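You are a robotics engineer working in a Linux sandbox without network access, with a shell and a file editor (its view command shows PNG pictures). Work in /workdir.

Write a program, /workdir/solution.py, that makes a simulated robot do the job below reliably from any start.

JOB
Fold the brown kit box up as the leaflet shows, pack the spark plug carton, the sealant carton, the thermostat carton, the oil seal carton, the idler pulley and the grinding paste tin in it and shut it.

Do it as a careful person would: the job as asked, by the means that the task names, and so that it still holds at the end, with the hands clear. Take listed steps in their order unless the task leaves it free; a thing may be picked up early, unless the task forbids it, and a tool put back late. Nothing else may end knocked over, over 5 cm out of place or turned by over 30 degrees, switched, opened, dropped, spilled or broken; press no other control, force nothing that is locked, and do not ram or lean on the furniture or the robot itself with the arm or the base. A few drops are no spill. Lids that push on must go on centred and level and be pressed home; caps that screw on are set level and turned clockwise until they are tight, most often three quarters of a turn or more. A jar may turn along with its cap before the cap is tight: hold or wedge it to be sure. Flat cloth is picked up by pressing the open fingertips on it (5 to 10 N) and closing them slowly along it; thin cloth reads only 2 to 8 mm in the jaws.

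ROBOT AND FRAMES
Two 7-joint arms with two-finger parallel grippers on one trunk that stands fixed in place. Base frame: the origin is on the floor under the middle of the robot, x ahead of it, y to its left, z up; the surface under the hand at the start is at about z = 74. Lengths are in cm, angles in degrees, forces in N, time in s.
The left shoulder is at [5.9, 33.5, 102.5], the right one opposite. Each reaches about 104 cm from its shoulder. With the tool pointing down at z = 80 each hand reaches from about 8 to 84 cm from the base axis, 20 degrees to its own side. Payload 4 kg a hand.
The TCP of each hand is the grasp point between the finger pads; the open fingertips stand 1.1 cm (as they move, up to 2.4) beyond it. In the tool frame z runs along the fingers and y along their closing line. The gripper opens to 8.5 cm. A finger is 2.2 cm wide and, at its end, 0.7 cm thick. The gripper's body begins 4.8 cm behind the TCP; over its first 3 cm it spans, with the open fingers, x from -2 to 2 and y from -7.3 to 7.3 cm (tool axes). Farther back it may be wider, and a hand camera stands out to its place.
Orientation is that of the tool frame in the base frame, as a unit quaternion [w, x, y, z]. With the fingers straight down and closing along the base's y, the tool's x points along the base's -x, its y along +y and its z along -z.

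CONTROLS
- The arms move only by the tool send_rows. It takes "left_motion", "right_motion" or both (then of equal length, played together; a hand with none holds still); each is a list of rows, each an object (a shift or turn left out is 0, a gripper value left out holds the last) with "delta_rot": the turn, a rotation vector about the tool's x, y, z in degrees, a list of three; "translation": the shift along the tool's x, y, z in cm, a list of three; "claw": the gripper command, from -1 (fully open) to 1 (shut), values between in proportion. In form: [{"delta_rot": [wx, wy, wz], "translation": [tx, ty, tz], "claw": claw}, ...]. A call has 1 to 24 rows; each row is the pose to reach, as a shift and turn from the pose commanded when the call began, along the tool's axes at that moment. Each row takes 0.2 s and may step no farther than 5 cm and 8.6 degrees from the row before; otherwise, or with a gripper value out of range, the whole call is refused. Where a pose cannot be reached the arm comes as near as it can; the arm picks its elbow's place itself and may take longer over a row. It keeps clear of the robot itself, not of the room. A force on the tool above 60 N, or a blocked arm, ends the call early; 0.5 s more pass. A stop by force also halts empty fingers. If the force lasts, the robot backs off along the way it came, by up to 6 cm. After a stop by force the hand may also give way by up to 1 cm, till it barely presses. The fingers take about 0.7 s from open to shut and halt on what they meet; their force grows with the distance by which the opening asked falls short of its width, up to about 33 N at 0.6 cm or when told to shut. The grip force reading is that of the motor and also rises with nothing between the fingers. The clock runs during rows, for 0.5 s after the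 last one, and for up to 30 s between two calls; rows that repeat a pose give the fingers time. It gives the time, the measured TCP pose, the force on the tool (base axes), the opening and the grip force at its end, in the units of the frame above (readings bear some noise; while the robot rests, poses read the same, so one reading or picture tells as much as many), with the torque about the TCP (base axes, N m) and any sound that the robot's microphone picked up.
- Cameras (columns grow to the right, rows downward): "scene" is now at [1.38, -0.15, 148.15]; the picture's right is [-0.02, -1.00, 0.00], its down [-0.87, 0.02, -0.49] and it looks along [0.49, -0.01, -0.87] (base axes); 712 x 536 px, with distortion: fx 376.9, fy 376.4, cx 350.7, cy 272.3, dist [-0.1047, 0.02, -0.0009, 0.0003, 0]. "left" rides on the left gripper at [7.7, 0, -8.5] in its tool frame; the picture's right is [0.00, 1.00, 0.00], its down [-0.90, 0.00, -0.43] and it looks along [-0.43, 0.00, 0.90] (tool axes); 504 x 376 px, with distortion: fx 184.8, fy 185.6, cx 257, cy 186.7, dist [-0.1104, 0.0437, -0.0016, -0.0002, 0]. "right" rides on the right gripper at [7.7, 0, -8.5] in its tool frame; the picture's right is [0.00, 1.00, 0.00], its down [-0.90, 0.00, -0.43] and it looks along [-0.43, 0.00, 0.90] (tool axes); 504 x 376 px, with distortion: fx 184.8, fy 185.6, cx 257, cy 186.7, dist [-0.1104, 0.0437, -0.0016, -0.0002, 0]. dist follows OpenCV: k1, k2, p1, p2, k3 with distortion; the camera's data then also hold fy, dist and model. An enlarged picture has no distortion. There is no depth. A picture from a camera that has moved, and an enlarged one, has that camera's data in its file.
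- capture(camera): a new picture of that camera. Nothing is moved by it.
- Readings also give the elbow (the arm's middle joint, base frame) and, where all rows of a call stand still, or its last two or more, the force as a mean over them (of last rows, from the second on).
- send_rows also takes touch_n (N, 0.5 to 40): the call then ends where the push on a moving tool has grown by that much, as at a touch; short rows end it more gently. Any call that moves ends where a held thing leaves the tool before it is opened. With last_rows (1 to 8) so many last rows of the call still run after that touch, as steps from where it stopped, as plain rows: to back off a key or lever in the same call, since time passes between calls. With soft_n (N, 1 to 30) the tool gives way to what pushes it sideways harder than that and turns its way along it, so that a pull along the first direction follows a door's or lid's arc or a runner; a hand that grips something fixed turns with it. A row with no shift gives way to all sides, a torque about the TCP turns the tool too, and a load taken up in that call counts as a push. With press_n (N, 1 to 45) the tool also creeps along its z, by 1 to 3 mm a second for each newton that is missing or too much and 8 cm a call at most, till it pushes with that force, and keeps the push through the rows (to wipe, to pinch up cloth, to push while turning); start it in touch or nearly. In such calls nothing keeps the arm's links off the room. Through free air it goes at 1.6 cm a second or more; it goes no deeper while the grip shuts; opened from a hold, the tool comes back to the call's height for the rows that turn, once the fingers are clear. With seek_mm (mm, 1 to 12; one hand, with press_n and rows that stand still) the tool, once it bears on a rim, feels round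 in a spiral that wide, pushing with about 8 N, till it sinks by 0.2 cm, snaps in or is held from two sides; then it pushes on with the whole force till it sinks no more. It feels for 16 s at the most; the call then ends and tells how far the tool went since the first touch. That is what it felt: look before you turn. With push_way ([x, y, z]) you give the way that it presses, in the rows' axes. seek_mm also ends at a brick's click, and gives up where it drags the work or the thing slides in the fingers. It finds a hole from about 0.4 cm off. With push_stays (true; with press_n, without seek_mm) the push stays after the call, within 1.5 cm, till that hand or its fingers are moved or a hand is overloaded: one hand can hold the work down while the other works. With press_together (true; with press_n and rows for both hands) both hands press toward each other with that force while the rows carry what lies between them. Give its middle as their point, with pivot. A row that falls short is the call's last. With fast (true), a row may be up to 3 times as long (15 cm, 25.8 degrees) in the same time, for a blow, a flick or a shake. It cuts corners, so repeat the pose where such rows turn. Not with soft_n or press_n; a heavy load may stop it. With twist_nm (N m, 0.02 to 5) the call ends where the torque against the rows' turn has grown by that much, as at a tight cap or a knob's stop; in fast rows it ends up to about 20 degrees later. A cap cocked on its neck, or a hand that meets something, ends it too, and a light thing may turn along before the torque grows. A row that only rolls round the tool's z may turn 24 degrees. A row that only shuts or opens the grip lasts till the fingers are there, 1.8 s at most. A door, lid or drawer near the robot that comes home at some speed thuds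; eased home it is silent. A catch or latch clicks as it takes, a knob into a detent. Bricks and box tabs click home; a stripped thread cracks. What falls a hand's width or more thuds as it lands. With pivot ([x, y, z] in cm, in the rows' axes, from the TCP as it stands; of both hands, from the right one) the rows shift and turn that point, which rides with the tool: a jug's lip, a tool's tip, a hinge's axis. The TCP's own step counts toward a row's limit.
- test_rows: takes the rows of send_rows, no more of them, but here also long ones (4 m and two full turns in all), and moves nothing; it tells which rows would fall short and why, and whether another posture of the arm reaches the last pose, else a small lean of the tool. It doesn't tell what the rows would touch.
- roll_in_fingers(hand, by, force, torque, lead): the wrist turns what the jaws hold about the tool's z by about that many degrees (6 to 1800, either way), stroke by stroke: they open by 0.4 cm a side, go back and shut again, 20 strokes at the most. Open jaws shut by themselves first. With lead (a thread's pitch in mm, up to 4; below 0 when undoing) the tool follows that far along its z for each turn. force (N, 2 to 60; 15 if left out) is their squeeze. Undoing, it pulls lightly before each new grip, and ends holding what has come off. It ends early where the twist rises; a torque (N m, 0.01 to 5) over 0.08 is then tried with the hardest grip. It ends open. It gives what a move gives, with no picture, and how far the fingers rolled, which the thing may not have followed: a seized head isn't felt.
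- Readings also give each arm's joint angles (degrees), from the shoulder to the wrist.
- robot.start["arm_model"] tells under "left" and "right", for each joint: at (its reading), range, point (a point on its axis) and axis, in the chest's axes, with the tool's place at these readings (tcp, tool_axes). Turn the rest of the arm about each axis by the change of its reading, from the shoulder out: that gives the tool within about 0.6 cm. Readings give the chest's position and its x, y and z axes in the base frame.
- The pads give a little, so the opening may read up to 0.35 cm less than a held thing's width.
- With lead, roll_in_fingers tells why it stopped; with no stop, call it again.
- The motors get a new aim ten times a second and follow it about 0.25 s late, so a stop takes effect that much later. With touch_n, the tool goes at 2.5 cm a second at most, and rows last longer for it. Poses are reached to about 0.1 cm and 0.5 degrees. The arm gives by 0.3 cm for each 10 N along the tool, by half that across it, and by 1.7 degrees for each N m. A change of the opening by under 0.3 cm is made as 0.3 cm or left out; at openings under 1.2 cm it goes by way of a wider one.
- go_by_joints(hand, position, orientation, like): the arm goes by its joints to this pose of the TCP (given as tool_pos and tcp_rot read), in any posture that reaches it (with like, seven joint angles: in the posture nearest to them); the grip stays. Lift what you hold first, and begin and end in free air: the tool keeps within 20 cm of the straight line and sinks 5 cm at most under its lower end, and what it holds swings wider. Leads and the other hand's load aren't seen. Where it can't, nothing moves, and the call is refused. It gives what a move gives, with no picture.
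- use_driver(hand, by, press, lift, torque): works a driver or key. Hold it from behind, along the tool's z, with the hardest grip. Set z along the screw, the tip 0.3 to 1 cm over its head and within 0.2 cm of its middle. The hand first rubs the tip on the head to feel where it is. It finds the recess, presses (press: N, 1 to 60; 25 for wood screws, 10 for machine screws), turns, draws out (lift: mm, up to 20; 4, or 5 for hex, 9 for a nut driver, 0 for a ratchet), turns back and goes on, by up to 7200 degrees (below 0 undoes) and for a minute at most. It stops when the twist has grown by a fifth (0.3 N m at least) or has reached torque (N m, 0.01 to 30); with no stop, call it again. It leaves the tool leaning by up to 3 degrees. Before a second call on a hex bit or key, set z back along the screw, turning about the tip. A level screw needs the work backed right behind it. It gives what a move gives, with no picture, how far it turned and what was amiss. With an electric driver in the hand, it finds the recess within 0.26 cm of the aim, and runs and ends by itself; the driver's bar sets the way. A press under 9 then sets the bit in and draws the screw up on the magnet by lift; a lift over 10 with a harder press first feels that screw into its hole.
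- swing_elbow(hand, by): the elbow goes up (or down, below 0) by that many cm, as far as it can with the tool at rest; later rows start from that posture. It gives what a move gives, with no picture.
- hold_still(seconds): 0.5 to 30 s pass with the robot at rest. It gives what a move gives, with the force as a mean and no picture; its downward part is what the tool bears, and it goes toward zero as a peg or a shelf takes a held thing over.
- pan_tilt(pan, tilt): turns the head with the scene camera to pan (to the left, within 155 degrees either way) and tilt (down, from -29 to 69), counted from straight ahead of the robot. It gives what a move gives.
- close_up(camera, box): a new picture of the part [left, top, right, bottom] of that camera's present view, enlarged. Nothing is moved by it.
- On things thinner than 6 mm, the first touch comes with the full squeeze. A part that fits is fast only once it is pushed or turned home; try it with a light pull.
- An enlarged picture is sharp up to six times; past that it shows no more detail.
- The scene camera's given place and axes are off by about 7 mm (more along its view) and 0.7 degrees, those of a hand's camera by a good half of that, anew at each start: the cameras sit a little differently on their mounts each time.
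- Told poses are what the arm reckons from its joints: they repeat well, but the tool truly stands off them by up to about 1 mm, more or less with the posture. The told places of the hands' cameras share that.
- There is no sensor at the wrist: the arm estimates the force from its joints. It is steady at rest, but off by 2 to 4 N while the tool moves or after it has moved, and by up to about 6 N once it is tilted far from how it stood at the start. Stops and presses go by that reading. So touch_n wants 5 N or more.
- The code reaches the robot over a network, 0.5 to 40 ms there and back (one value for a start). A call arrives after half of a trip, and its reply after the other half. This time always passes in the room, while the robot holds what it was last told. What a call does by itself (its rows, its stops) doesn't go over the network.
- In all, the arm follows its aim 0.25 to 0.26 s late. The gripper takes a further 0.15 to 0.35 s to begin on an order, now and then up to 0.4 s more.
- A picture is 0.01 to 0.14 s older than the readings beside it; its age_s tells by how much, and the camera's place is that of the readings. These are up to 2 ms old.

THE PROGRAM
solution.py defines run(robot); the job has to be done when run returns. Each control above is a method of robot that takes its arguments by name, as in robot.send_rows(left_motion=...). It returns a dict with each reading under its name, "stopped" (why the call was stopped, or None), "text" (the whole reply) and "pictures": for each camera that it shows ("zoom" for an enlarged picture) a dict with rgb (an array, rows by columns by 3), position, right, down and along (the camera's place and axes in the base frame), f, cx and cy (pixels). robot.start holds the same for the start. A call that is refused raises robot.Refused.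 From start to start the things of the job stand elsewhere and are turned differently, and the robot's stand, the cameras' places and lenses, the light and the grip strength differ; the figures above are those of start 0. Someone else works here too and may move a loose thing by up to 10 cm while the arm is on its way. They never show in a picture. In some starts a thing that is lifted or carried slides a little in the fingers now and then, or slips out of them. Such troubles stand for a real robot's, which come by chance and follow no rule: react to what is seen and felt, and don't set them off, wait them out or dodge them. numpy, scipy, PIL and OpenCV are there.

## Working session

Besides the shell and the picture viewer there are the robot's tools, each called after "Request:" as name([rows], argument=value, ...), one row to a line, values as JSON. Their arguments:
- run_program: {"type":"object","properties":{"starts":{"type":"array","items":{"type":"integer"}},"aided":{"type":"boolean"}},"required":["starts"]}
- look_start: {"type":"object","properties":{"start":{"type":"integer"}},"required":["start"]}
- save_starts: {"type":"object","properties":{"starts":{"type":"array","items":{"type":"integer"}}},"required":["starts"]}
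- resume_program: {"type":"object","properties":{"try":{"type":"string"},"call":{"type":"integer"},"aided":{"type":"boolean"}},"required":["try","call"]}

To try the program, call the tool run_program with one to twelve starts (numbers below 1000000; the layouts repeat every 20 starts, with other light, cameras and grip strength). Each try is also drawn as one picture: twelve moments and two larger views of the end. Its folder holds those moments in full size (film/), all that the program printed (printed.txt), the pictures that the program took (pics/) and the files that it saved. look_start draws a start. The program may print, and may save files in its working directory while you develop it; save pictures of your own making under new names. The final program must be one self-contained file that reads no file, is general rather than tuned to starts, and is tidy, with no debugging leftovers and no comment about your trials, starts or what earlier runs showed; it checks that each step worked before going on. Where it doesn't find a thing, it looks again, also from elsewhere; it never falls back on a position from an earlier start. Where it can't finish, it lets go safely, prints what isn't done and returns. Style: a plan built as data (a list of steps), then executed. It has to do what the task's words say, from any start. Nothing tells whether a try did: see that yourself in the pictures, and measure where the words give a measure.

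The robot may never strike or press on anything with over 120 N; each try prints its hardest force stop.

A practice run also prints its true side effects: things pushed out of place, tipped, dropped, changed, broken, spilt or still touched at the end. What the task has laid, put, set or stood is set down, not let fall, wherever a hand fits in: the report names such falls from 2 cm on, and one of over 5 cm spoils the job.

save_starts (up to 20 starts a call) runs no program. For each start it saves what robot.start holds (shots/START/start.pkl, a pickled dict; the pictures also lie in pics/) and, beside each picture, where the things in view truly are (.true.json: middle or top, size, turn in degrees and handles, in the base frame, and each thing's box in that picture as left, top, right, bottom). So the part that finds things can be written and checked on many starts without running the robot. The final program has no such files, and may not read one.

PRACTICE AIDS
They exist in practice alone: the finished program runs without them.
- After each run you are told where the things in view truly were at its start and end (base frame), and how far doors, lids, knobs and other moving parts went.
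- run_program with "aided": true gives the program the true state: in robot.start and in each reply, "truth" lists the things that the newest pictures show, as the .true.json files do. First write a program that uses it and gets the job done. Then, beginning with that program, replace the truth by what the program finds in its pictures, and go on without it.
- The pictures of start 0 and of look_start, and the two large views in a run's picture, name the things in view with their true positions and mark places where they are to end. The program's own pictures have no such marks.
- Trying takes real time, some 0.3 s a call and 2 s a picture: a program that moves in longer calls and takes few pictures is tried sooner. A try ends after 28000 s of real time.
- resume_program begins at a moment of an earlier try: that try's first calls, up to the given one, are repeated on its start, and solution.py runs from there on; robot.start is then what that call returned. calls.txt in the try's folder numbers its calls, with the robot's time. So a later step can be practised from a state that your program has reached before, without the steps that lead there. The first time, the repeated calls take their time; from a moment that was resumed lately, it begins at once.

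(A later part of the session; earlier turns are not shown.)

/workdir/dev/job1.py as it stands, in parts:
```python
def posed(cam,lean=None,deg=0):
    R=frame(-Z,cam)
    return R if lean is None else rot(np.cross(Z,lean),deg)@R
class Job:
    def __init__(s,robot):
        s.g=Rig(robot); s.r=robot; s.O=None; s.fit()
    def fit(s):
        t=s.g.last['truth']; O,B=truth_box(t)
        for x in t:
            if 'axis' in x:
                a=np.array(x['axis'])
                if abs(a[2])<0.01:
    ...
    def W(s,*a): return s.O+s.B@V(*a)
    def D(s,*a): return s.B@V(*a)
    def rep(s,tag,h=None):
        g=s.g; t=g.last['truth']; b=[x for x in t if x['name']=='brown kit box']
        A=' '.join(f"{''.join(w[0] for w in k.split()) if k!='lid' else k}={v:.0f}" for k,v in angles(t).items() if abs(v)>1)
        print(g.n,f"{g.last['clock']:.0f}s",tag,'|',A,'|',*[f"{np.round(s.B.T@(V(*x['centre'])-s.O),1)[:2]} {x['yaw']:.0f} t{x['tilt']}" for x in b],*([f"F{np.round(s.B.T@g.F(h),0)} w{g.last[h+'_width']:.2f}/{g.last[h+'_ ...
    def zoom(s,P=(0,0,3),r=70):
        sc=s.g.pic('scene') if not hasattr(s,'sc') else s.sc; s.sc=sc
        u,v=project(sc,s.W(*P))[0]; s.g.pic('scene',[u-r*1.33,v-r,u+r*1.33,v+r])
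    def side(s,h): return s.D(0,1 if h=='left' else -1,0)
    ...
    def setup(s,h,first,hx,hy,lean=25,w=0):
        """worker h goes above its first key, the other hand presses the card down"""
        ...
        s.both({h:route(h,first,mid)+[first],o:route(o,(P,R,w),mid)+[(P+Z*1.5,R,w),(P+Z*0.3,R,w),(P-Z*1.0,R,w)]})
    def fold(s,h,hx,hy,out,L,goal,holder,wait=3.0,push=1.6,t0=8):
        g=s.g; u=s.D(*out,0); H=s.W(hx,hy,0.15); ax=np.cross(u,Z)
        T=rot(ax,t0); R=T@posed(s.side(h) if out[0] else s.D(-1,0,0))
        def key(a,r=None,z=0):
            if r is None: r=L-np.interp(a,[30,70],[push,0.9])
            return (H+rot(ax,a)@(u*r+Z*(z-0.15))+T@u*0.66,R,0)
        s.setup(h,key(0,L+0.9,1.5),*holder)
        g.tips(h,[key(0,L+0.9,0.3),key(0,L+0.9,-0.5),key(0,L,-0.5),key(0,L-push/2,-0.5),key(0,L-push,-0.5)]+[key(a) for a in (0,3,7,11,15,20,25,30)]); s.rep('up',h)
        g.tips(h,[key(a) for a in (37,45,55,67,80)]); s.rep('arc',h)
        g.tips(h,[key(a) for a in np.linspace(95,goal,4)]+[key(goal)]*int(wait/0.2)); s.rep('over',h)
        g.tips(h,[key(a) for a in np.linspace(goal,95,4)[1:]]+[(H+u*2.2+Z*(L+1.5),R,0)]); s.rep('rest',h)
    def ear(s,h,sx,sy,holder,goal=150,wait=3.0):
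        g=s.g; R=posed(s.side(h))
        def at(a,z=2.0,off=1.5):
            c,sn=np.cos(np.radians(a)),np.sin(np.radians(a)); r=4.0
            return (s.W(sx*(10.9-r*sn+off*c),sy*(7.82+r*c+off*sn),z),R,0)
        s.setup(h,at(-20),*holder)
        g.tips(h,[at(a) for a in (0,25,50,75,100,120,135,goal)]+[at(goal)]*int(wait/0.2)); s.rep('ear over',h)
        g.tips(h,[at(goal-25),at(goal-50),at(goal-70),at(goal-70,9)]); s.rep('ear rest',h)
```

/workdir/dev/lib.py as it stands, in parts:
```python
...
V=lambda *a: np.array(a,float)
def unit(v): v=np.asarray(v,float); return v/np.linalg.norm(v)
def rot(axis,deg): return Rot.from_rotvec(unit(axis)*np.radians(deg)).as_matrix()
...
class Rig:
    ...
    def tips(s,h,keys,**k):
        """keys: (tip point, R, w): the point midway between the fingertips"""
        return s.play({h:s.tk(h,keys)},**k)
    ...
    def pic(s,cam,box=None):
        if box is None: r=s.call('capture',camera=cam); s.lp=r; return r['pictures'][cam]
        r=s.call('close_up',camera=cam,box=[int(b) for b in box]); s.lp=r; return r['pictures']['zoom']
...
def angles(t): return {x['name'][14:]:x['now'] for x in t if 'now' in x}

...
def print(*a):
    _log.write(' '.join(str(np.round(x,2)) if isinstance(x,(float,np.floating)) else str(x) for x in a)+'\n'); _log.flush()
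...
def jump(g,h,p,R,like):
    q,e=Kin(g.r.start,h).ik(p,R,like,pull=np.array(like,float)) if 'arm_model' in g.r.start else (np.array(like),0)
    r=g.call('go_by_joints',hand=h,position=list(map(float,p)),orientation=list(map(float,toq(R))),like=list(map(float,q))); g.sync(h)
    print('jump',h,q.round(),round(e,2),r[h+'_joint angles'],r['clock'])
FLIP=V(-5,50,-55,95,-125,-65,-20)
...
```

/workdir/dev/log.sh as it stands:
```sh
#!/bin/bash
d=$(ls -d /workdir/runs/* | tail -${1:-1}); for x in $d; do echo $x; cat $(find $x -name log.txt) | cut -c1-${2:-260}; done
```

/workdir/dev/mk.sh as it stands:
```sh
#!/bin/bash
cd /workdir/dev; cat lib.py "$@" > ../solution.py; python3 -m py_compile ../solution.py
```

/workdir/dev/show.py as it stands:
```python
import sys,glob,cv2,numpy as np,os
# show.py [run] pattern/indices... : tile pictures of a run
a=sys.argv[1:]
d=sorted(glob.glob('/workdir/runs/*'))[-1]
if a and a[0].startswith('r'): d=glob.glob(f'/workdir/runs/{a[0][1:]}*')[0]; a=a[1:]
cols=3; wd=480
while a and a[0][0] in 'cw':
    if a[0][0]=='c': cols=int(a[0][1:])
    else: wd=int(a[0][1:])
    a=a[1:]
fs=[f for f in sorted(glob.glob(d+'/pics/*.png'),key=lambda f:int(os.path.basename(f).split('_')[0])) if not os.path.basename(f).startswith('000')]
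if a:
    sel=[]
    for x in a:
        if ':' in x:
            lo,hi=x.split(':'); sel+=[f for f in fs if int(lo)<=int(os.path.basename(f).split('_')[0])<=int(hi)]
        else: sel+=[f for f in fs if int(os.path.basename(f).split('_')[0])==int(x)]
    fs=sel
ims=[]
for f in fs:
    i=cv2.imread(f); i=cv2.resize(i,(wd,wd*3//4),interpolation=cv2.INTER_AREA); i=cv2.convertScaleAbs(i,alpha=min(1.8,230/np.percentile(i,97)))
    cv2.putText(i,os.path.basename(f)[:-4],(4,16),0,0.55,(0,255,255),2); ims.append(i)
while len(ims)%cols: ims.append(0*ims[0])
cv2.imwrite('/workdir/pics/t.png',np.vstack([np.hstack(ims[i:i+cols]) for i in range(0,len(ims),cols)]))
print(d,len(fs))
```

View /workdir/pics/tops.png

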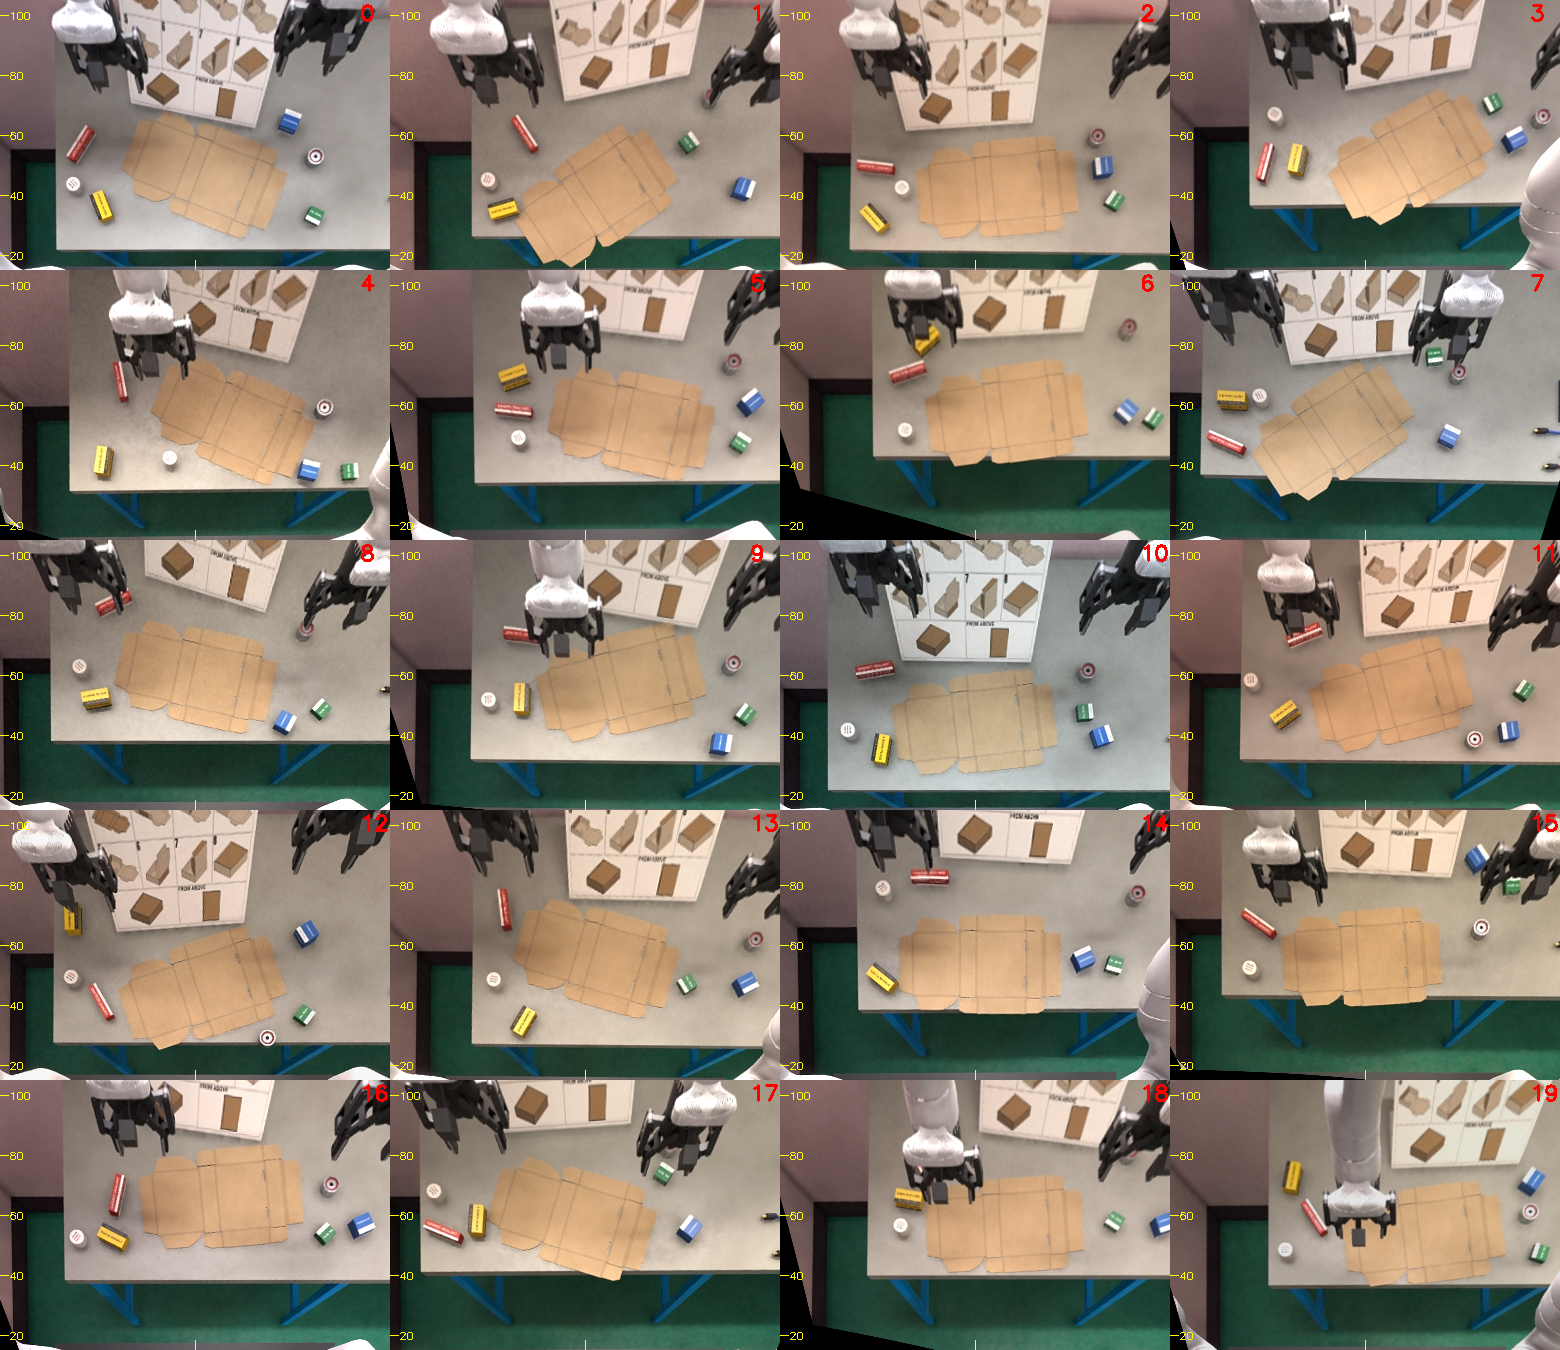

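```bash
cd /workdir/dev; python3 - <<'E'
s=open('job1.py').read()
i=s.index('    def fold('); k=s.index('    def ear(')
new='''    def fold(s,h,hx,hy,out,L,goal,holder,name,wait=3.0,push=1.6,t0=8,cam=None):
        g=s.g; u=s.D(*out,0); ax=np.cross(u,Z)
        R0=posed(s.side(h) if cam is None else cam); T=rot(ax,t0); R=T@R0
        H=s.W(hx,hy,0.15)
        def key(a,r,z=0): return (H+rot(ax,a)@(u*r+Z*(z-0.15))+T@u*0.66,R,0)
        s.setup(h,key(0,L+0.9,1.5),*holder)
        g.tips(h,[key(0,L+0.9,0.3),key(0,L+0.9,-0.6),key(0,L,-0.6),key(0,L-push/2,-0.6),key(0,L-push,-0.6)]+[key(a,L-push) for a in (0,4,9,15,22,30,38,46,54,54,54,54)]); s.rep('up',h)
        at=lambda r,z:(H+u*r+Z*(z-0.15),R0,0)
        g.tips(h,[at(L+1.5,3),at(L+2.2,1.2),at(L+2,0.1),at(L+1.2,0.1)]); s.rep('down',h)
        a0=np.radians(15); rr=lambda a:L*np.cos(np.radians(a))+1.25; zz=lambda a:0.1+L*(np.sin(np.radians(a))-np.sin(a0))
        g.tips(h,[at(rr(a),zz(a)) for a in (15,15,20,26,33,40,48,56,64)],press_n=7,push_way=(R0.T@-u).tolist()); s.rep('arc',h)
        def over(a): return (H+rot(ax,a)@(u*4.3-Z*0.15)+u*0.66,R0,0)
        g.tips(h,[over(a) for a in np.linspace(85,goal,5)]+[over(goal)]*int(wait/0.2)); s.rep('over',h)
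        g.tips(h,[over(a) for a in np.linspace(goal,95,4)[1:]]+[(H+u*2.2+Z*(L+1.5),R0,0)]); s.rep('rest',h)
'''
open('job1.py','w').write(s[:i]+new+s[k:])
E
cat > e10.py <<'E'
def run(robot):
    j=Job(robot); g=j.g
    if g.last['clock']<1: jump(g,'left',j.W(4,14,22),posed(j.D(0,1,0),j.D(0,1,0),22),FLIP);jump(g,'right',j.W(-14,-6,22),posed(j.D(0,-1,0)),FLIP)
    j.fold('right',-10.65,0,(-1,0),5.35,148,(4,0.5),'left side'); j.fit()
    if angles(g.last['truth'])['left side']<50: return
    j.fold('right',10.65,0,(1,0),5.35,148,(-4,0.5),'right side'); j.zoom(); j.fit()
    if angles(g.last['truth'])['right side']<50: return
    j.ear('right',1,-1,(0,4)); j.ear('right',-1,-1,(0,4)); j.fit(); j.zoom()
E
./mk.sh job1.py e10.py; python3 fake.py 8 | grep -i -e gap -e error
```

```text
  GAP 1.7 row 4 of 20Traceback (most recent call last):
  File "/workdir/dev/fake.py", line 30, in <module>
    try: runpy.run_path('/workdir/solution.py')['run'](Fake())
         ~~~~~~~~~~~~~~~~~~~~~~~~~~~~~~~~~~~~~~~~~~~~~^^^^^^^^
  File "/workdir/solution.py", line 232, in run
    if angles(g.last['truth'])['left side']<50: return
       ~~~~~~~~~~~~~~~~~~~~~~~^^^^^^^^^^^^^
KeyError: 'left side'
```

Request:
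resume_program(try="020_start8", call=2, aided=true)

```text
start 8: the program ran to its end; ended at 38 s after 6 calls; force stops 0; side effects: kit box is still touched; picture: runs/027_start8/film.png
truly, at the start (base frame, cm): brown kit box middle [57.3, -7.8, 74.1], turned -12.0 degrees; spark plug carton middle [50.3, 32.0, 75.2], turned -80.0 degrees; brown kit box inside top [57.3, -7.6, 74.3], turned -12.0 degrees; sealant carton middle [82.1, 26.1, 75.1], turned 116.0 degrees; thermostat carton middle [42.3, -30.4, 75.4], turned -28.0 degrees; oil seal carton middle [47.0, -42.9, 74.9], turned 136.0 degrees; idler pulley middle [72.9, -37.5, 75.2], turned 147.0 degrees; grinding paste tin middle [60.2, 37.0, 75.2], turned -136.0 degrees; brown kit box inner wall middle [53.8, -24.1, 74.1], turned to -0.0 degrees (shut 90.0, open 0.0); brown kit box wall top middle [54.4, -21.3, 74.1], turned to -0.0 degrees (shut 90.0, open 0.0); brown kit box front wall middle [55.0, -18.4, 74.1], turned to -0.0 degrees (shut 90.0, open 0.0); brown kit box right front ear middle [68.1, -21.1, 74.1], turned to -0.0 degrees (shut 90.0, open 0.0); brown kit box left lid wing middle [49.8, 15.8, 74.1], turned to 0.0 degrees (shut 90.0, open 0.0); brown kit box left front ear middle [42.0, -15.5, 74.1], turned to -0.0 degrees (shut 90.0, open 0.0); brown kit box lid middle [61.7, 12.9, 74.1], turned to 0.0 degrees (shut 90.0, open 0.0); brown kit box lid flap middle [63.8, 22.5, 74.1], turned to 0.0 degrees (shut 90.0, open 0.0)
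truly, at the end (base frame, cm): brown kit box middle [58.0, -8.0, 74.1], turned -12.0 degrees; spark plug carton middle [50.3, 32.0, 75.2], turned -80.0 degrees; brown kit box inside top [58.1, -7.8, 74.3], turned -12.0 degrees; sealant carton middle [82.1, 26.1, 75.1], turned 116.0 degrees; thermostat carton middle [42.3, -30.4, 75.4], turned -28.0 degrees; oil seal carton middle [47.0, -42.9, 74.9], turned 136.0 degrees; idler pulley middle [72.9, -37.5, 75.2], turned 147.0 degrees; grinding paste tin middle [60.2, 37.0, 75.2], turned -136.0 degrees; brown kit box left side middle [45.1, -5.2, 74.8], turned to 15.1 degrees (shut 90.0, open 0.0); brown kit box right side middle [71.1, -10.7, 74.2], turned to 0.1 degrees (shut 90.0, open 0.0); brown kit box back wall middle [60.3, 2.6, 74.1], turned to 0.1 degrees (shut 90.0, open 0.0); brown kit box front wall middle [55.8, -18.6, 74.2], turned to 0.0 degrees (shut 90.0, open 0.0); brown kit box right back ear middle [73.3, -0.2, 74.2], turned to 0.1 degrees (shut 90.0, open 0.0); brown kit box left front ear middle [42.9, -15.8, 74.8], turned to 0.1 degrees (shut 90.0, open 0.0); brown kit box left back ear middle [47.3, 5.3, 74.8], turned to 0.1 degrees (shut 90.0, open 0.0); brown kit box right front ear middle [68.8, -21.2, 74.2], turned to 0.0 degrees (shut 90.0, open 0.0)
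truly, parts that move: brown kit box inner wall turns from 90 (shut) to 0 (open) degrees: -0 at the start, -0 to -0 on the way, -0 at the end; brown kit box wall top turns from 90 (shut) to 0 (open) degrees: -0 at the start, -0 to -0 on the way, -0 at the end; brown kit box front wall turns from 90 (shut) to 0 (open) degrees: -0 at the start, -0 to 0.1 on the way, 0 at the end; brown kit box right front ear turns from 90 (shut) to 0 (open) degrees: -0 at the start, -0 to -0 on the way, 0 at the end; brown kit box left lid wing turns from 90 (shut) to 0 (open) degrees: 0 at the start, 0 to 0 on the way, 0 at the end; brown kit box left front ear turns from 90 (shut) to 0 (open) degrees: -0 at the start, -0 to 0.1 on the way, 0.1 at the end; brown kit box lid turns from 90 (shut) to 0 (open) degrees: 0 at the start, 0 to 0 on the way, 0 at the end; brown kit box lid flap turns from 90 (shut) to 0 (open) degrees: 0 at the start, 0 to 0 on the way, 0 at the end
```

```bash
cd /workdir; dev/log.sh
```

```text
/workdir/runs/027_start8
2 28s up | ls=39 | [ 0.7 -0. ] -12 t0 F[-13.  -2.   2.] w0.00/26 tip[-14.5  -0.    3.3]
3 29s down | ls=15 | [ 0.7 -0. ] -12 t0 F[-2. -0. -1.] w0.00/27 tip[-17.2  -0.1   0.1]
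4 32s arc | ls=15 | [ 0.7 -0. ] -12 t0 F[-1. -0.  1.] w0.00/26 tip[-13.6  -0.1   3.5]
  GAP 1.7 row 4 of 20
5 36s over | ls=15 | [ 0.7 -0. ] -12 t0 F[-2.  1.  1.] w0.00/26 tip[-7.7 -0.   2.5]
6 38s rest | ls=15 | [ 0.7 -0. ] -12 t0 F[-0. -0.  0.] w0.00/26 tip[-12.9  -0.1   7. ]
```

```bash
cd /workdir/dev; python3 - <<'E'
s=open('job1.py').read()
i=s.index('    def fold('); k=s.index('    def ear(')
new='''    def fold(s,h,hx,hy,out,L,goal,holder,name,wait=3.0,push=1.6,t0=8,cam=None):
        g=s.g; u=s.D(*out,0); ax=np.cross(u,Z); H=s.W(hx,hy,0)
        R0=posed(s.side(h) if cam is None else cam); R=rot(ax,t0)@R0
        co=lambda a:np.cos(np.radians(a)); si=lambda a:np.sin(np.radians(a))
        at=lambda r,z,R=R0:(H+u*r+Z*z,R,0)
        s.setup(h,at(L+1.6,1.5,R),*holder)
        g.tips(h,[at(L+1.6,0.3,R),at(L+1.6,-0.6,R),at(L+0.66,-0.6,R),at(L+0.66-push/2,-0.6,R),at(L+0.66-push,-0.6,R)]+[at(L*co(a)+0.66-push,L*si(a),R) for a in (0,3,7,12,18,24,30,36,42,42,42,42)]); s.rep('up',h)
        k=[at(L+1.2,3),at(L+2.2,1.2),at(L+2,0.1),at(L+1,0.1)]+[at(L*co(a)+1.25-push-0.005*(a-15),0.1+L*(si(a)-si(15))) for a in (15,20,27,35,45,58)]
        over=lambda a:at(4.3*co(a)+0.15*si(a)+0.66,min(3.5,0.15+4.3*si(a)-0.15*co(a)))
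        g.tips(h,k); s.rep('arc',h)
        g.tips(h,[over(a) for a in np.linspace(95,goal,5)]+[over(goal)]*int(wait/0.2)); s.rep('over',h)
        g.tips(h,[over(a) for a in np.linspace(goal,95,4)[1:]]+[at(2.2,L+1.5)]); s.rep('rest',h)
'''
open('job1.py','w').write(s[:i]+new+s[k:])
E
./mk.sh job1.py e10.py; python3 fake.py 8 2>&1| grep -i -e gap -e error
```

```text
  GAP 1.7 row 4 of 20
KeyError: 'left side'
```

Request:
resume_program(try="020_start8", call=2, aided=true)

```text
start 8: the program ran to its end; ended at 74 s after 21 calls; force stops 0; side effects: kit box is still touched; picture: runs/028_start8/film.png
truly, at the start (base frame, cm): brown kit box middle [57.3, -7.8, 74.1], turned -12.0 degrees; spark plug carton middle [50.3, 32.0, 75.2], turned -80.0 degrees; brown kit box inside top [57.3, -7.6, 74.3], turned -12.0 degrees; sealant carton middle [82.1, 26.1, 75.1], turned 116.0 degrees; thermostat carton middle [42.3, -30.4, 75.4], turned -28.0 degrees; oil seal carton middle [47.0, -42.9, 74.9], turned 136.0 degrees; idler pulley middle [72.9, -37.5, 75.2], turned 147.0 degrees; grinding paste tin middle [60.2, 37.0, 75.2], turned -136.0 degrees; brown kit box inner wall middle [53.8, -24.1, 74.1], turned to -0.0 degrees (shut 90.0, open 0.0); brown kit box wall top middle [54.4, -21.3, 74.1], turned to -0.0 degrees (shut 90.0, open 0.0); brown kit box front wall middle [55.0, -18.4, 74.1], turned to -0.0 degrees (shut 90.0, open 0.0); brown kit box right front ear middle [68.1, -21.1, 74.1], turned to -0.0 degrees (shut 90.0, open 0.0); brown kit box left lid wing middle [49.8, 15.8, 74.1], turned to 0.0 degrees (shut 90.0, open 0.0); brown kit box left front ear middle [42.0, -15.5, 74.1], turned to -0.0 degrees (shut 90.0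, open 0.0); brown kit box lid middle [61.7, 12.9, 74.1], turned to 0.0 degrees (shut 90.0, open 0.0); brown kit box lid flap middle [63.8, 22.5, 74.1], turned to 0.0 degrees (shut 90.0, open 0.0)
truly, at the end (base frame, cm): brown kit box middle [57.8, -8.1, 74.1], turned -13.0 degrees; spark plug carton middle [50.3, 32.0, 75.2], turned -80.0 degrees; brown kit box inside top [57.8, -7.9, 74.3], turned -13.0 degrees; sealant carton middle [82.1, 26.1, 75.1], turned 116.0 degrees; thermostat carton middle [42.3, -30.4, 75.4], turned -28.0 degrees; oil seal carton middle [47.0, -42.9, 74.9], turned 136.0 degrees; idler pulley middle [72.9, -37.5, 75.2], turned 147.0 degrees; grinding paste tin middle [60.2, 37.0, 75.2], turned -136.0 degrees; brown kit box back wall middle [60.2, 2.5, 74.1], turned to 0.1 degrees (shut 90.0, open 0.0); brown kit box left front ear middle [47.5, -14.2, 77.6], turned to 82.7 degrees (shut 90.0, open 0.0); brown kit box left side middle [46.6, -5.6, 76.7], turned to 71.7 degrees (shut 90.0, open 0.0); brown kit box right side middle [69.0, -10.6, 76.7], turned to 73.2 degrees (shut 90.0, open 0.0); brown kit box left back ear middle [48.9, 4.9, 76.6], turned to -1.1 degrees (shut 90.0, open 0.0); brown kit box right back ear middle [71.3, -0.1, 76.7], turned to -0.8 degrees (shut 90.0, open 0.0); brown kit box front wall middle [55.4, -18.6, 74.2], turned to 0.1 degrees (shut 90.0, open 0.0); brown kit box wall top middle [54.8, -21.6, 74.2], turned to -0.0 degrees (shut 90.0, open 0.0)
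truly, parts that move: brown kit box inner wall turns from 90 (shut) to 0 (open) degrees: -0 at the start, -0 to -0 on the way, -0 at the end; brown kit box wall top turns from 90 (shut) to 0 (open) degrees: -0 at the start, -0 to -0 on the way, -0 at the end; brown kit box front wall turns from 90 (shut) to 0 (open) degrees: -0 at the start, -0 to 0.1 on the way, 0.1 at the end; brown kit box right front ear turns from 90 (shut) to 0 (open) degrees: -0 at the start, -6.1 to 143.8 on the way, 81.3 at the end; brown kit box left lid wing turns from 90 (shut) to 0 (open) degrees: 0 at the start, 0 to 0 on the way, 0 at the end; brown kit box left front ear turns from 90 (shut) to 0 (open) degrees: -0 at the start, -2.8 to 145.9 on the way, 82.7 at the end; brown kit box lid turns from 90 (shut) to 0 (open) degrees: 0 at the start, 0 to 0 on the way, 0 at the end; brown kit box lid flap turns from 90 (shut) to 0 (open) degrees: 0 at the start, 0 to 0 on the way, 0 at the end
```

```bash
cd /workdir; dev/log.sh
```

```text
/workdir/runs/028_start8
2 28s up | ls=43 | [0.6 0. ] -12 t0 F[-10.  -2.   1.] w0.00/26 tip[-14.4  -0.1   3.6]
3 30s arc | ls=70 | [0.7 0. ] -12 t0 F[-7. -0.  2.] w0.00/26 tip[-13.2  -0.    3.3]
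  GAP 1.7 row 4 of 20
4 35s over | ls=136 lfe=-3 lbe=-3 | [0.7 0. ] -12 t0 F[-5. -0.  3.] w0.00/26 tip[-8.  -0.1  2.7]
5 36s rest | ls=76 lfe=-1 lbe=-1 | [0.7 0. ] -12 t0 F[-1. -1. -1.] w0.00/27 tip[-12.8  -0.1   6.8]
7 44s up | rs=49 ls=76 lbe=-1 lfe=-1 | [-0.4 -0.2] -13 t0 F[ 9. -3.  4.] w0.00/26 tip[14.4 -0.4  4. ]
8 47s arc | rs=76 ls=76 lbe=-1 lfe=-1 | [-0.4 -0.2] -13 t0 F[ 3. -0.  0.] w0.00/27 tip[13.1 -0.1  3.4]
  GAP 1.7 row 4 of 20
9 52s over | rs=138 ls=76 rbe=-6 rfe=-6 lbe=-1 lfe=-1 | [-0.3 -0.2] -13 t0 F[ 6. -1.  4.] w0.00/26 tip[ 8.  -0.2  2.9]
10 54s rest | rs=77 ls=76 lbe=-1 lfe=-1 | [-0.3 -0.2] -13 t0 F[ 0. -0. -0.] w0.00/26 tip[12.9 -0.1  6.9]
15 63s ear over | rfe=144 rs=73 ls=76 lbe=-1 | [ 0.1 -0.1] -13 t0 F[-2. -2.  1.] w0.00/27 tip[ 7.6 -5.2  2. ]
16 64s ear rest | rfe=81 ls=76 rs=73 lbe=-1 | [ 0.1 -0.1] -13 t0 F[ 0. -0. -1.] w0.00/26 tip[  7.3 -10.1   9. ]
19 72s ear over | lfe=146 ls=72 rs=73 lbe=-1 | [ 0.1 -0.1] -13 t0 F[ 0. -1. -0.] w0.00/27 tip[-7.6 -5.2  2. ]
20 74s ear rest | lfe=83 ls=72 rs=73 lbe=-1 | [ 0.1 -0.1] -13 t0 F[ 0. -0. -1.] w0.00/27 tip[ -7.2 -10.1   9. ]
```

```bash
cd /workdir/dev; cat > e12.py <<'E'
def run(robot):
    j=Job(robot); g=j.g; h='right'
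    R=posed(j.D(-1,0,0)); Rl=rot(j.D(-1,0,0),8)@R
    def at(y,z,w=0,R=R): return (j.W(0,y-0.66-w/2,z),R,w)     # y of the leading finger's back
    E=-19.15
    j.setup(h,at(E-0.9,1.5,0,Rl),0,3.5)
    g.tips(h,[at(E-0.9,0.3,0,Rl),at(E-0.9,-0.6,0,Rl),at(E,-0.6,0,Rl),at(E+0.6,-0.6,0,Rl),at(E+1.2,-0.6,0,Rl)]); j.rep('push',h)
    g.tips(h,[at(E+d,z,0,Rl) for d,z in((1.2,0),(1.2,0.4),(1.25,1),(1.4,1.8),(1.7,2.7))]); j.rep('lift',h)
    g.tips(h,[at(E+d,z,0,Rl) for d,z in((2.2,3.7),(3,4.7),(4,5.6))]); j.rep('lift',h); j.zoom((0,-8,4))
    g.tips(h,[at(E+d,z) for d,z in((6,6.6),(8,7.2))]); j.rep('up',h)
    if angles(g.last['truth'])['front wall']<30: return
    for y,z,w in((-9,7.5,0),(-7,7.7,0),(-5,7.7,3),(-3.3,7,6),(-3.3,6,7),(-3.5,5,7),(-4,4,7),(-5,3,5),(-6,2.5,3),(-7.15+0.66,2.5,0.5)):
        g.tips(h,[at(y,z,w)]*2); j.rep(f'{y} {z} {w}',h)
        if z in(7,5,3) or w==0.5: j.zoom((0,-8,4))
    g.tips(h,[at(-5,2.5,4)]*4+[at(-5,9,4),(j.W(0,-22,14),R,4)]); j.rep('off',h); j.zoom((0,-8,4))
E
./mk.sh job1.py e12.py
```

```text
(no output)
```

Request:
resume_program(try="028_start8", call=20, aided=true)

```text
start 8: the program ran to its end; ended at 79 s after 7 calls; force stops 0; side effects: kit box is still touched; picture: runs/029_start8/film.png
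truly, at the start (base frame, cm): brown kit box middle [57.3, -7.8, 74.1], turned -12.0 degrees; spark plug carton middle [50.3, 32.0, 75.2], turned -80.0 degrees; brown kit box inside top [57.3, -7.6, 74.3], turned -12.0 degrees; sealant carton middle [82.1, 26.1, 75.1], turned 116.0 degrees; thermostat carton middle [42.3, -30.4, 75.4], turned -28.0 degrees; oil seal carton middle [47.0, -42.9, 74.9], turned 136.0 degrees; idler pulley middle [72.9, -37.5, 75.2], turned 147.0 degrees; grinding paste tin middle [60.2, 37.0, 75.2], turned -136.0 degrees; brown kit box inner wall middle [53.8, -24.1, 74.1], turned to -0.0 degrees (shut 90.0, open 0.0); brown kit box wall top middle [54.4, -21.3, 74.1], turned to -0.0 degrees (shut 90.0, open 0.0); brown kit box front wall middle [55.0, -18.4, 74.1], turned to -0.0 degrees (shut 90.0, open 0.0); brown kit box right front ear middle [68.1, -21.1, 74.1], turned to -0.0 degrees (shut 90.0, open 0.0); brown kit box left lid wing middle [49.8, 15.8, 74.1], turned to 0.0 degrees (shut 90.0, open 0.0); brown kit box left front ear middle [42.0, -15.5, 74.1], turned to -0.0 degrees (shut 90.0, open 0.0); brown kit box lid middle [61.7, 12.9, 74.1], turned to 0.0 degrees (shut 90.0, open 0.0); brown kit box lid flap middle [63.8, 22.5, 74.1], turned to 0.0 degrees (shut 90.0, open 0.0)
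truly, at the end (base frame, cm): brown kit box middle [57.9, -8.0, 74.1], turned -13.0 degrees; spark plug carton middle [50.3, 32.0, 75.2], turned -80.0 degrees; brown kit box inside top [57.9, -7.8, 74.3], turned -13.0 degrees; sealant carton middle [82.1, 26.1, 75.1], turned 116.0 degrees; thermostat carton middle [42.3, -30.4, 75.4], turned -28.0 degrees; oil seal carton middle [47.0, -42.9, 74.9], turned 136.0 degrees; idler pulley middle [72.9, -37.5, 75.2], turned 147.0 degrees; grinding paste tin middle [60.2, 37.0, 75.2], turned -136.0 degrees; brown kit box back wall middle [60.3, 2.6, 74.1], turned to 0.1 degrees (shut 90.0, open 0.0); brown kit box front wall middle [55.4, -18.5, 74.2], turned to 0.1 degrees (shut 90.0, open 0.0); brown kit box wall top middle [54.7, -21.4, 74.2], turned to 11.4 degrees (shut 90.0, open 0.0); brown kit box inner wall middle [54.1, -24.2, 75.0], turned to 3.7 degrees (shut 90.0, open 0.0); brown kit box right front ear middle [64.4, -18.0, 77.5], turned to 81.3 degrees (shut 90.0, open 0.0); brown kit box left front ear middle [47.2, -14.2, 77.7], turned to 76.5 degrees (shut 90.0, open 0.0); brown kit box right side middle [69.0, -10.5, 76.7], turned to 73.2 degrees (shut 90.0, open 0.0); brown kit box left side middle [46.5, -5.3, 76.6], turned to 67.5 degrees (shut 90.0, open 0.0)
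truly, parts that move: brown kit box inner wall turns from 90 (shut) to 0 (open) degrees: -0 at the start, -0 to 9.5 on the way, 3.7 at the end; brown kit box wall top turns from 90 (shut) to 0 (open) degrees: -0 at the start, -0 to 11.4 on the way, 11.4 at the end; brown kit box front wall turns from 90 (shut) to 0 (open) degrees: -0 at the start, -0 to 4.2 on the way, 0.1 at the end; brown kit box right front ear turns from 90 (shut) to 0 (open) degrees: -0 at the start, -6.1 to 143.8 on the way, 81.3 at the end; brown kit box left lid wing turns from 90 (shut) to 0 (open) degrees: 0 at the start, 0 to 0 on the way, 0 at the end; brown kit box left front ear turns from 90 (shut) to 0 (open) degrees: -0 at the start, -2.8 to 145.9 on the way, 76.5 at the end; brown kit box lid turns from 90 (shut) to 0 (open) degrees: 0 at the start, 0 to 0 on the way, 0 at the end; brown kit box lid flap turns from 90 (shut) to 0 (open) degrees: 0 at the start, 0 to 0 on the way, 0 at the end
```

```bash
cd /workdir; dev/log.sh; python3 dev/show.py c3 w520
```

```text
/workdir/runs/029_start8
2 75s push | rs=73 ls=68 lbe=-1 | [0. 0.] -13 t0 F[  0. -16.  14.] w0.00/26 tip[  0.1 -19.8   0. ]
3 77s lift | iw=10 wt=10 fw=4 rs=73 ls=68 lbe=-1 | [0.1 0.1] -13 t0 F[  1. -12.   0.] w0.00/26 tip[  0.  -19.1   2.6]
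4 78s lift | iw=4 wt=11 rfe=81 lfe=76 rs=73 ls=68 | [0.1 0.1] -13 t0 F[-0. -1. -2.] w0.00/26 tip[ -0.  -15.9   5.5]
7 79s up | wt=11 iw=4 rfe=81 lfe=76 rs=73 ls=68 | [0.1 0.1] -13 t0 F[-0. -1. -2.] w0.00/27 tip[ -0.  -11.9   7.2]
/workdir/runs/029_start8 2
```

View /workdir/pics/t.png

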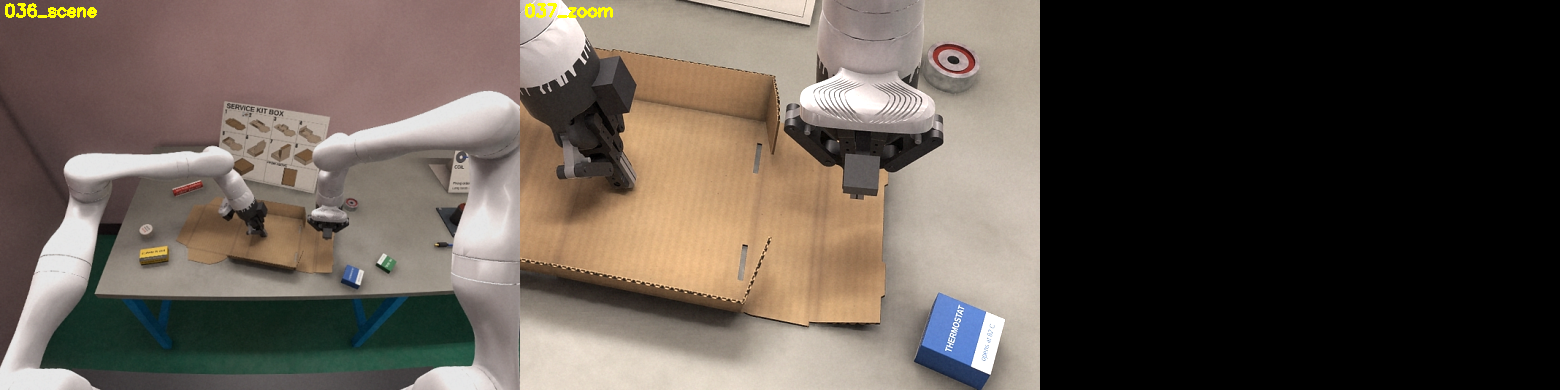

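```bash
cd /workdir/dev; cat > e12.py <<'E'
def run(robot):
    j=Job(robot); g=j.g; h='right'
    R=posed(j.D(-1,0,0)); Rl=rot(j.D(-1,0,0),8)@R
    def at(y,z,w=0,R=R): return (j.W(0,y-0.66-w/2,z),R,w)     # y of the leading finger's back
    def st(y,z,w,lam):                                          # the outer finger's inner tip corner
        return (j.W(0,y+w/2*np.cos(np.radians(lam)),z+w/2*np.sin(np.radians(lam))),rot(j.D(1,0,0),lam)@R,w)
    E=-19.15
    j.setup(h,at(E-0.9,1.5,0,Rl),0,3.5)
    g.tips(h,[at(E-0.9,0.3,0,Rl),at(E-0.9,-0.6,0,Rl),at(E,-0.6,0,Rl),at(E+0.6,-0.6,0,Rl),at(E+1.2,-0.6,0,Rl)]+[at(E+d,z,0,Rl) for d,z in((1.2,0),(1.2,0.4),(1.25,1),(1.4,1.8),(1.6,2.7),(1.9,3.4),(2.2,4),(2.2,4),(2.2,4))]); j.rep('lift',h)
    g.tips(h,[at(E-0.5,3),at(E-1.5,1.2),at(E-1.3,0.1),at(E-0.5,0.1)]+[at(y,z) for y,z in((E+0.8,0.1),(E+1.1,0.8),(E+1.8,1.8),(-16,2.8),(-14.3,3.5))]); j.rep('lift2',h)
    g.tips(h,[at(y,z) for y,z in((-12.5,3.8),(-10.7,4),(-8.9,4))]); j.rep('up',h); j.zoom((0,-8,4))
    if angles(g.last['truth'])['front wall']<30: return
    g.tips(h,[at(-15,4),st(-18,2.6,5.5,45)]); j.rep('back',h); j.zoom((0,-8,4))
    for k in((-15,3.2,5.5,45),(-12,4.4,5.5,45),(-10,4,5.5,45),(-8.3,3.2,5.5,45),(-8.3,2.8,4.8,35),(-8.3,2.5,4,25),(-8.3,2.3,3,10),(-8.3,2.2,2,0),(-8.3,2.2,1.3,0),(-8.3,2.2,0.8,0)):
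        g.tips(h,[st(*k)]*2); j.rep(f'{k}',h)
        if k[2] in(4.8,3,0.8) or k[0]==-10: j.zoom((0,-8,4))
        if 'click' in g.last['text']: print(g.last['text'])
    g.tips(h,[st(-9.3,2.2,3,0)]*4+[st(-9.3,9,3,0),(j.W(0,-22,14),R,3)]); j.rep('off',h); j.zoom((0,-8,4))
E
./mk.sh job1.py e12.py
```

```text
(no output)
```

Request:
resume_program(try="028_start8", call=22, aided=true)

```text
start 8: the program ran to its end; ended at 85 s after 6 calls; force stops 0; side effects: kit box is still touched; picture: runs/030_start8/film.png
truly, at the start (base frame, cm): brown kit box middle [57.3, -7.8, 74.1], turned -12.0 degrees; spark plug carton middle [50.3, 32.0, 75.2], turned -80.0 degrees; brown kit box inside top [57.3, -7.6, 74.3], turned -12.0 degrees; sealant carton middle [82.1, 26.1, 75.1], turned 116.0 degrees; thermostat carton middle [42.3, -30.4, 75.4], turned -28.0 degrees; oil seal carton middle [47.0, -42.9, 74.9], turned 136.0 degrees; idler pulley middle [72.9, -37.5, 75.2], turned 147.0 degrees; grinding paste tin middle [60.2, 37.0, 75.2], turned -136.0 degrees; brown kit box inner wall middle [53.8, -24.1, 74.1], turned to -0.0 degrees (shut 90.0, open 0.0); brown kit box wall top middle [54.4, -21.3, 74.1], turned to -0.0 degrees (shut 90.0, open 0.0); brown kit box front wall middle [55.0, -18.4, 74.1], turned to -0.0 degrees (shut 90.0, open 0.0); brown kit box right front ear middle [68.1, -21.1, 74.1], turned to -0.0 degrees (shut 90.0, open 0.0); brown kit box left lid wing middle [49.8, 15.8, 74.1], turned to 0.0 degrees (shut 90.0, open 0.0); brown kit box left front ear middle [42.0, -15.5, 74.1], turned to -0.0 degrees (shut 90.0, open 0.0); brown kit box lid middle [61.7, 12.9, 74.1], turned to 0.0 degrees (shut 90.0,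 open 0.0); brown kit box lid flap middle [63.8, 22.5, 74.1], turned to 0.0 degrees (shut 90.0, open 0.0)
truly, at the end (base frame, cm): brown kit box middle [57.9, -7.9, 74.1], turned -13.0 degrees; spark plug carton middle [50.3, 32.0, 75.2], turned -80.0 degrees; brown kit box inside top [57.9, -7.8, 74.3], turned -13.0 degrees; sealant carton middle [82.1, 26.1, 75.1], turned 116.0 degrees; thermostat carton middle [42.3, -30.4, 75.4], turned -28.0 degrees; oil seal carton middle [47.0, -42.9, 74.9], turned 136.0 degrees; idler pulley middle [72.9, -37.5, 75.2], turned 147.0 degrees; grinding paste tin middle [60.2, 37.0, 75.2], turned -136.0 degrees; brown kit box front wall middle [55.4, -18.5, 74.2], turned to 0.3 degrees (shut 90.0, open 0.0); brown kit box back wall middle [60.3, 2.6, 74.1], turned to 0.1 degrees (shut 90.0, open 0.0); brown kit box wall top middle [54.8, -21.4, 74.2], turned to -0.4 degrees (shut 90.0, open 0.0); brown kit box right front ear middle [64.4, -18.0, 77.5], turned to 81.3 degrees (shut 90.0, open 0.0); brown kit box left front ear middle [47.5, -14.0, 77.6], turned to 82.6 degrees (shut 90.0, open 0.0); brown kit box inner wall middle [54.1, -24.3, 74.2], turned to -0.3 degrees (shut 90.0, open 0.0); brown kit box left side middle [46.7, -5.3, 76.7], turned to 71.7 degrees (shut 90.0, open 0.0); brown kit box right side middle [69.0, -10.5, 76.7], turned to 73.2 degrees (shut 90.0, open 0.0)
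truly, parts that move: brown kit box inner wall turns from 90 (shut) to 0 (open) degrees: -0 at the start, -0.3 to 13.4 on the way, -0.3 at the end; brown kit box wall top turns from 90 (shut) to 0 (open) degrees: -0 at the start, -0.4 to 14 on the way, -0.4 at the end; brown kit box front wall turns from 90 (shut) to 0 (open) degrees: -0 at the start, -0 to 8.3 on the way, 0.3 at the end; brown kit box right front ear turns from 90 (shut) to 0 (open) degrees: -0 at the start, -0 to 81.3 on the way, 81.3 at the end; brown kit box left lid wing turns from 90 (shut) to 0 (open) degrees: 0 at the start, 0 to 0 on the way, 0 at the end; brown kit box left front ear turns from 90 (shut) to 0 (open) degrees: -0 at the start, -0 to 145.9 on the way, 82.6 at the end; brown kit box lid turns from 90 (shut) to 0 (open) degrees: 0 at the start, 0 to 0 on the way, 0 at the end; brown kit box lid flap turns from 90 (shut) to 0 (open) degrees: 0 at the start, 0 to 0 on the way, 0 at the end
```

```bash
cd /workdir; dev/log.sh; rm -f $(ls -d runs/* | tail -1)/pics/*_scene.png; python3 dev/show.py c4 w420
```

```text
/workdir/runs/030_start8
2 81s lift | iw=13 wt=14 fw=8 ls=72 rs=73 lbe=-1 rfe=81 | [0.1 0.2] -13 t0 F[ -1. -13.   2.] w0.00/26 tip[  0.1 -18.5   4. ]
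3 84s lift2 | rfe=81 lfe=83 ls=72 rs=73 lbe=-1 | [0.1 0.2] -13 t0 F[-0. -0. -1.] w0.00/26 tip[  0.  -14.9   3.5]
4 85s up | rfe=81 lfe=83 ls=72 rs=73 lbe=-1 | [0.1 0.2] -13 t0 F[-1. -1. -0.] w0.00/26 tip[ 0.1 -9.6  4. ]
/workdir/runs/030_start8 1
```

View /workdir/pics/t.png

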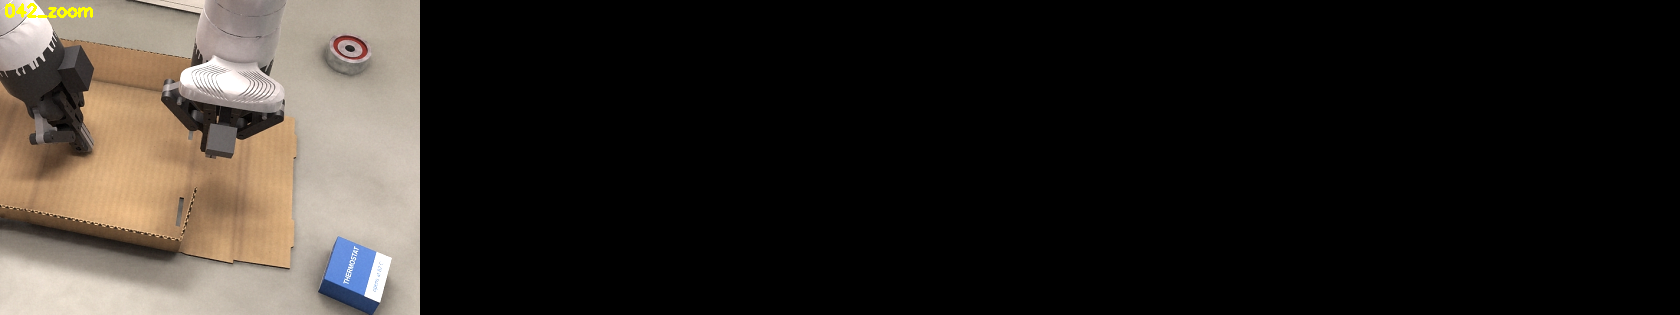

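```bash
cd /workdir/dev; python3 - <<'E'
s=open('job1.py').read()
i=s.index('    def fold('); k=s.index('    def ear(')
new='''    def lift(s,h,hx,hy,out,L,holder,push=1.6,t0=8,cam=None,top=44):
        g=s.g; u=s.D(*out,0); ax=np.cross(u,Z); H=s.W(hx,hy,0)
        R0=posed(s.side(h) if cam is None else cam); R=rot(ax,t0)@R0
        at=lambda r,z,R=R0:(H+u*r+Z*z,R,0)
        s.setup(h,at(L+1.6,1.5,R),*holder)
        g.tips(h,[at(L+1.6,0.3,R),at(L+1.6,-0.6,R),at(L+0.66,-0.6,R),at(L+0.66-push/2,-0.6,R),at(L+0.66-push,-0.6,R)]+[at(L*co(a)+0.66-push,L*si(a),R) for a in (0,3,7,*np.linspace(12,top,7),top,top,top)]); s.rep('up',h)
        k=[at(L+0.8,3.5),at(L+2.2,1.4),at(L+2,0.1),at(L+1,0.1)]+[at(L*co(a)+1.25-push-0.005*(a-15),0.1+L*(si(a)-si(15))) for a in (15,20,27,35,45,58)]
        g.tips(h,k); s.rep('arc',h)
        return at
    def fold(s,h,hx,hy,out,L,goal,holder,name,wait=3.0,cam=None):
        g=s.g; at=s.lift(h,hx,hy,out,L,holder,cam=cam); r=L-1.05
        over=lambda a:at(r*co(a)+0.15*si(a)+0.66,min(r-0.8,0.15+r*si(a)-0.15*co(a)))
        g.tips(h,[over(a) for a in np.linspace(95,goal,5)]+[over(goal)]*int(wait/0.2)); s.rep('over',h)
        g.tips(h,[over(a) for a in np.linspace(goal,95,4)[1:]]+[at(2.2,L+1.5)]); s.rep('rest',h)
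'''
s=s[:i]+new+s[k:]
s="co=lambda a:np.cos(np.radians(a)); si=lambda a:np.sin(np.radians(a))\n"+s
s=s.replace("sc=s.g.pic('scene') if not hasattr(s,'sc') else s.sc; s.sc=sc","sc=SCENE").replace("class Job:","SCENE=dict(position=V(1.38,-0.15,148.15),right=unit(V(-0.02,-1,0)),down=unit(V(-0.87,0.02,-0.49)),along=unit(V(0.49,-0.01,-0.87)),f=377,cx=351,cy=272)\nclass Job:")
s=s.replace("sc=SCENE","sc=s.r.start.get('pictures',{}).get('scene') or getattr(s,'sc',None) or s.g.pic('scene'); s.sc=sc")
open('job1.py','w').write(s)
s=open('e12.py').read()
i=s.index("    j.setup(h"); k=s.index("    g.tips(h,[at(y,z) for y,z in((-12.5")
s=s[:i]+"    j.lift(h,0,-13.8,(0,-1),5.35,(0,3.5),cam=j.D(-1,0,0),top=56)\n"+s[k:].replace("(-12.5,3.8)","(-14,3.5),(-12.5,3.8)")
open('e12.py','w').write(s)
s=open('show.py').read()
s=s.replace("if not os.path.basename(f).startswith('000')]","if not os.path.basename(f).startswith('000') and (a or 'scene' not in f)]")
open('show.py','w').write(s)
E
./mk.sh job1.py e12.py
```

```text
(no output)
```

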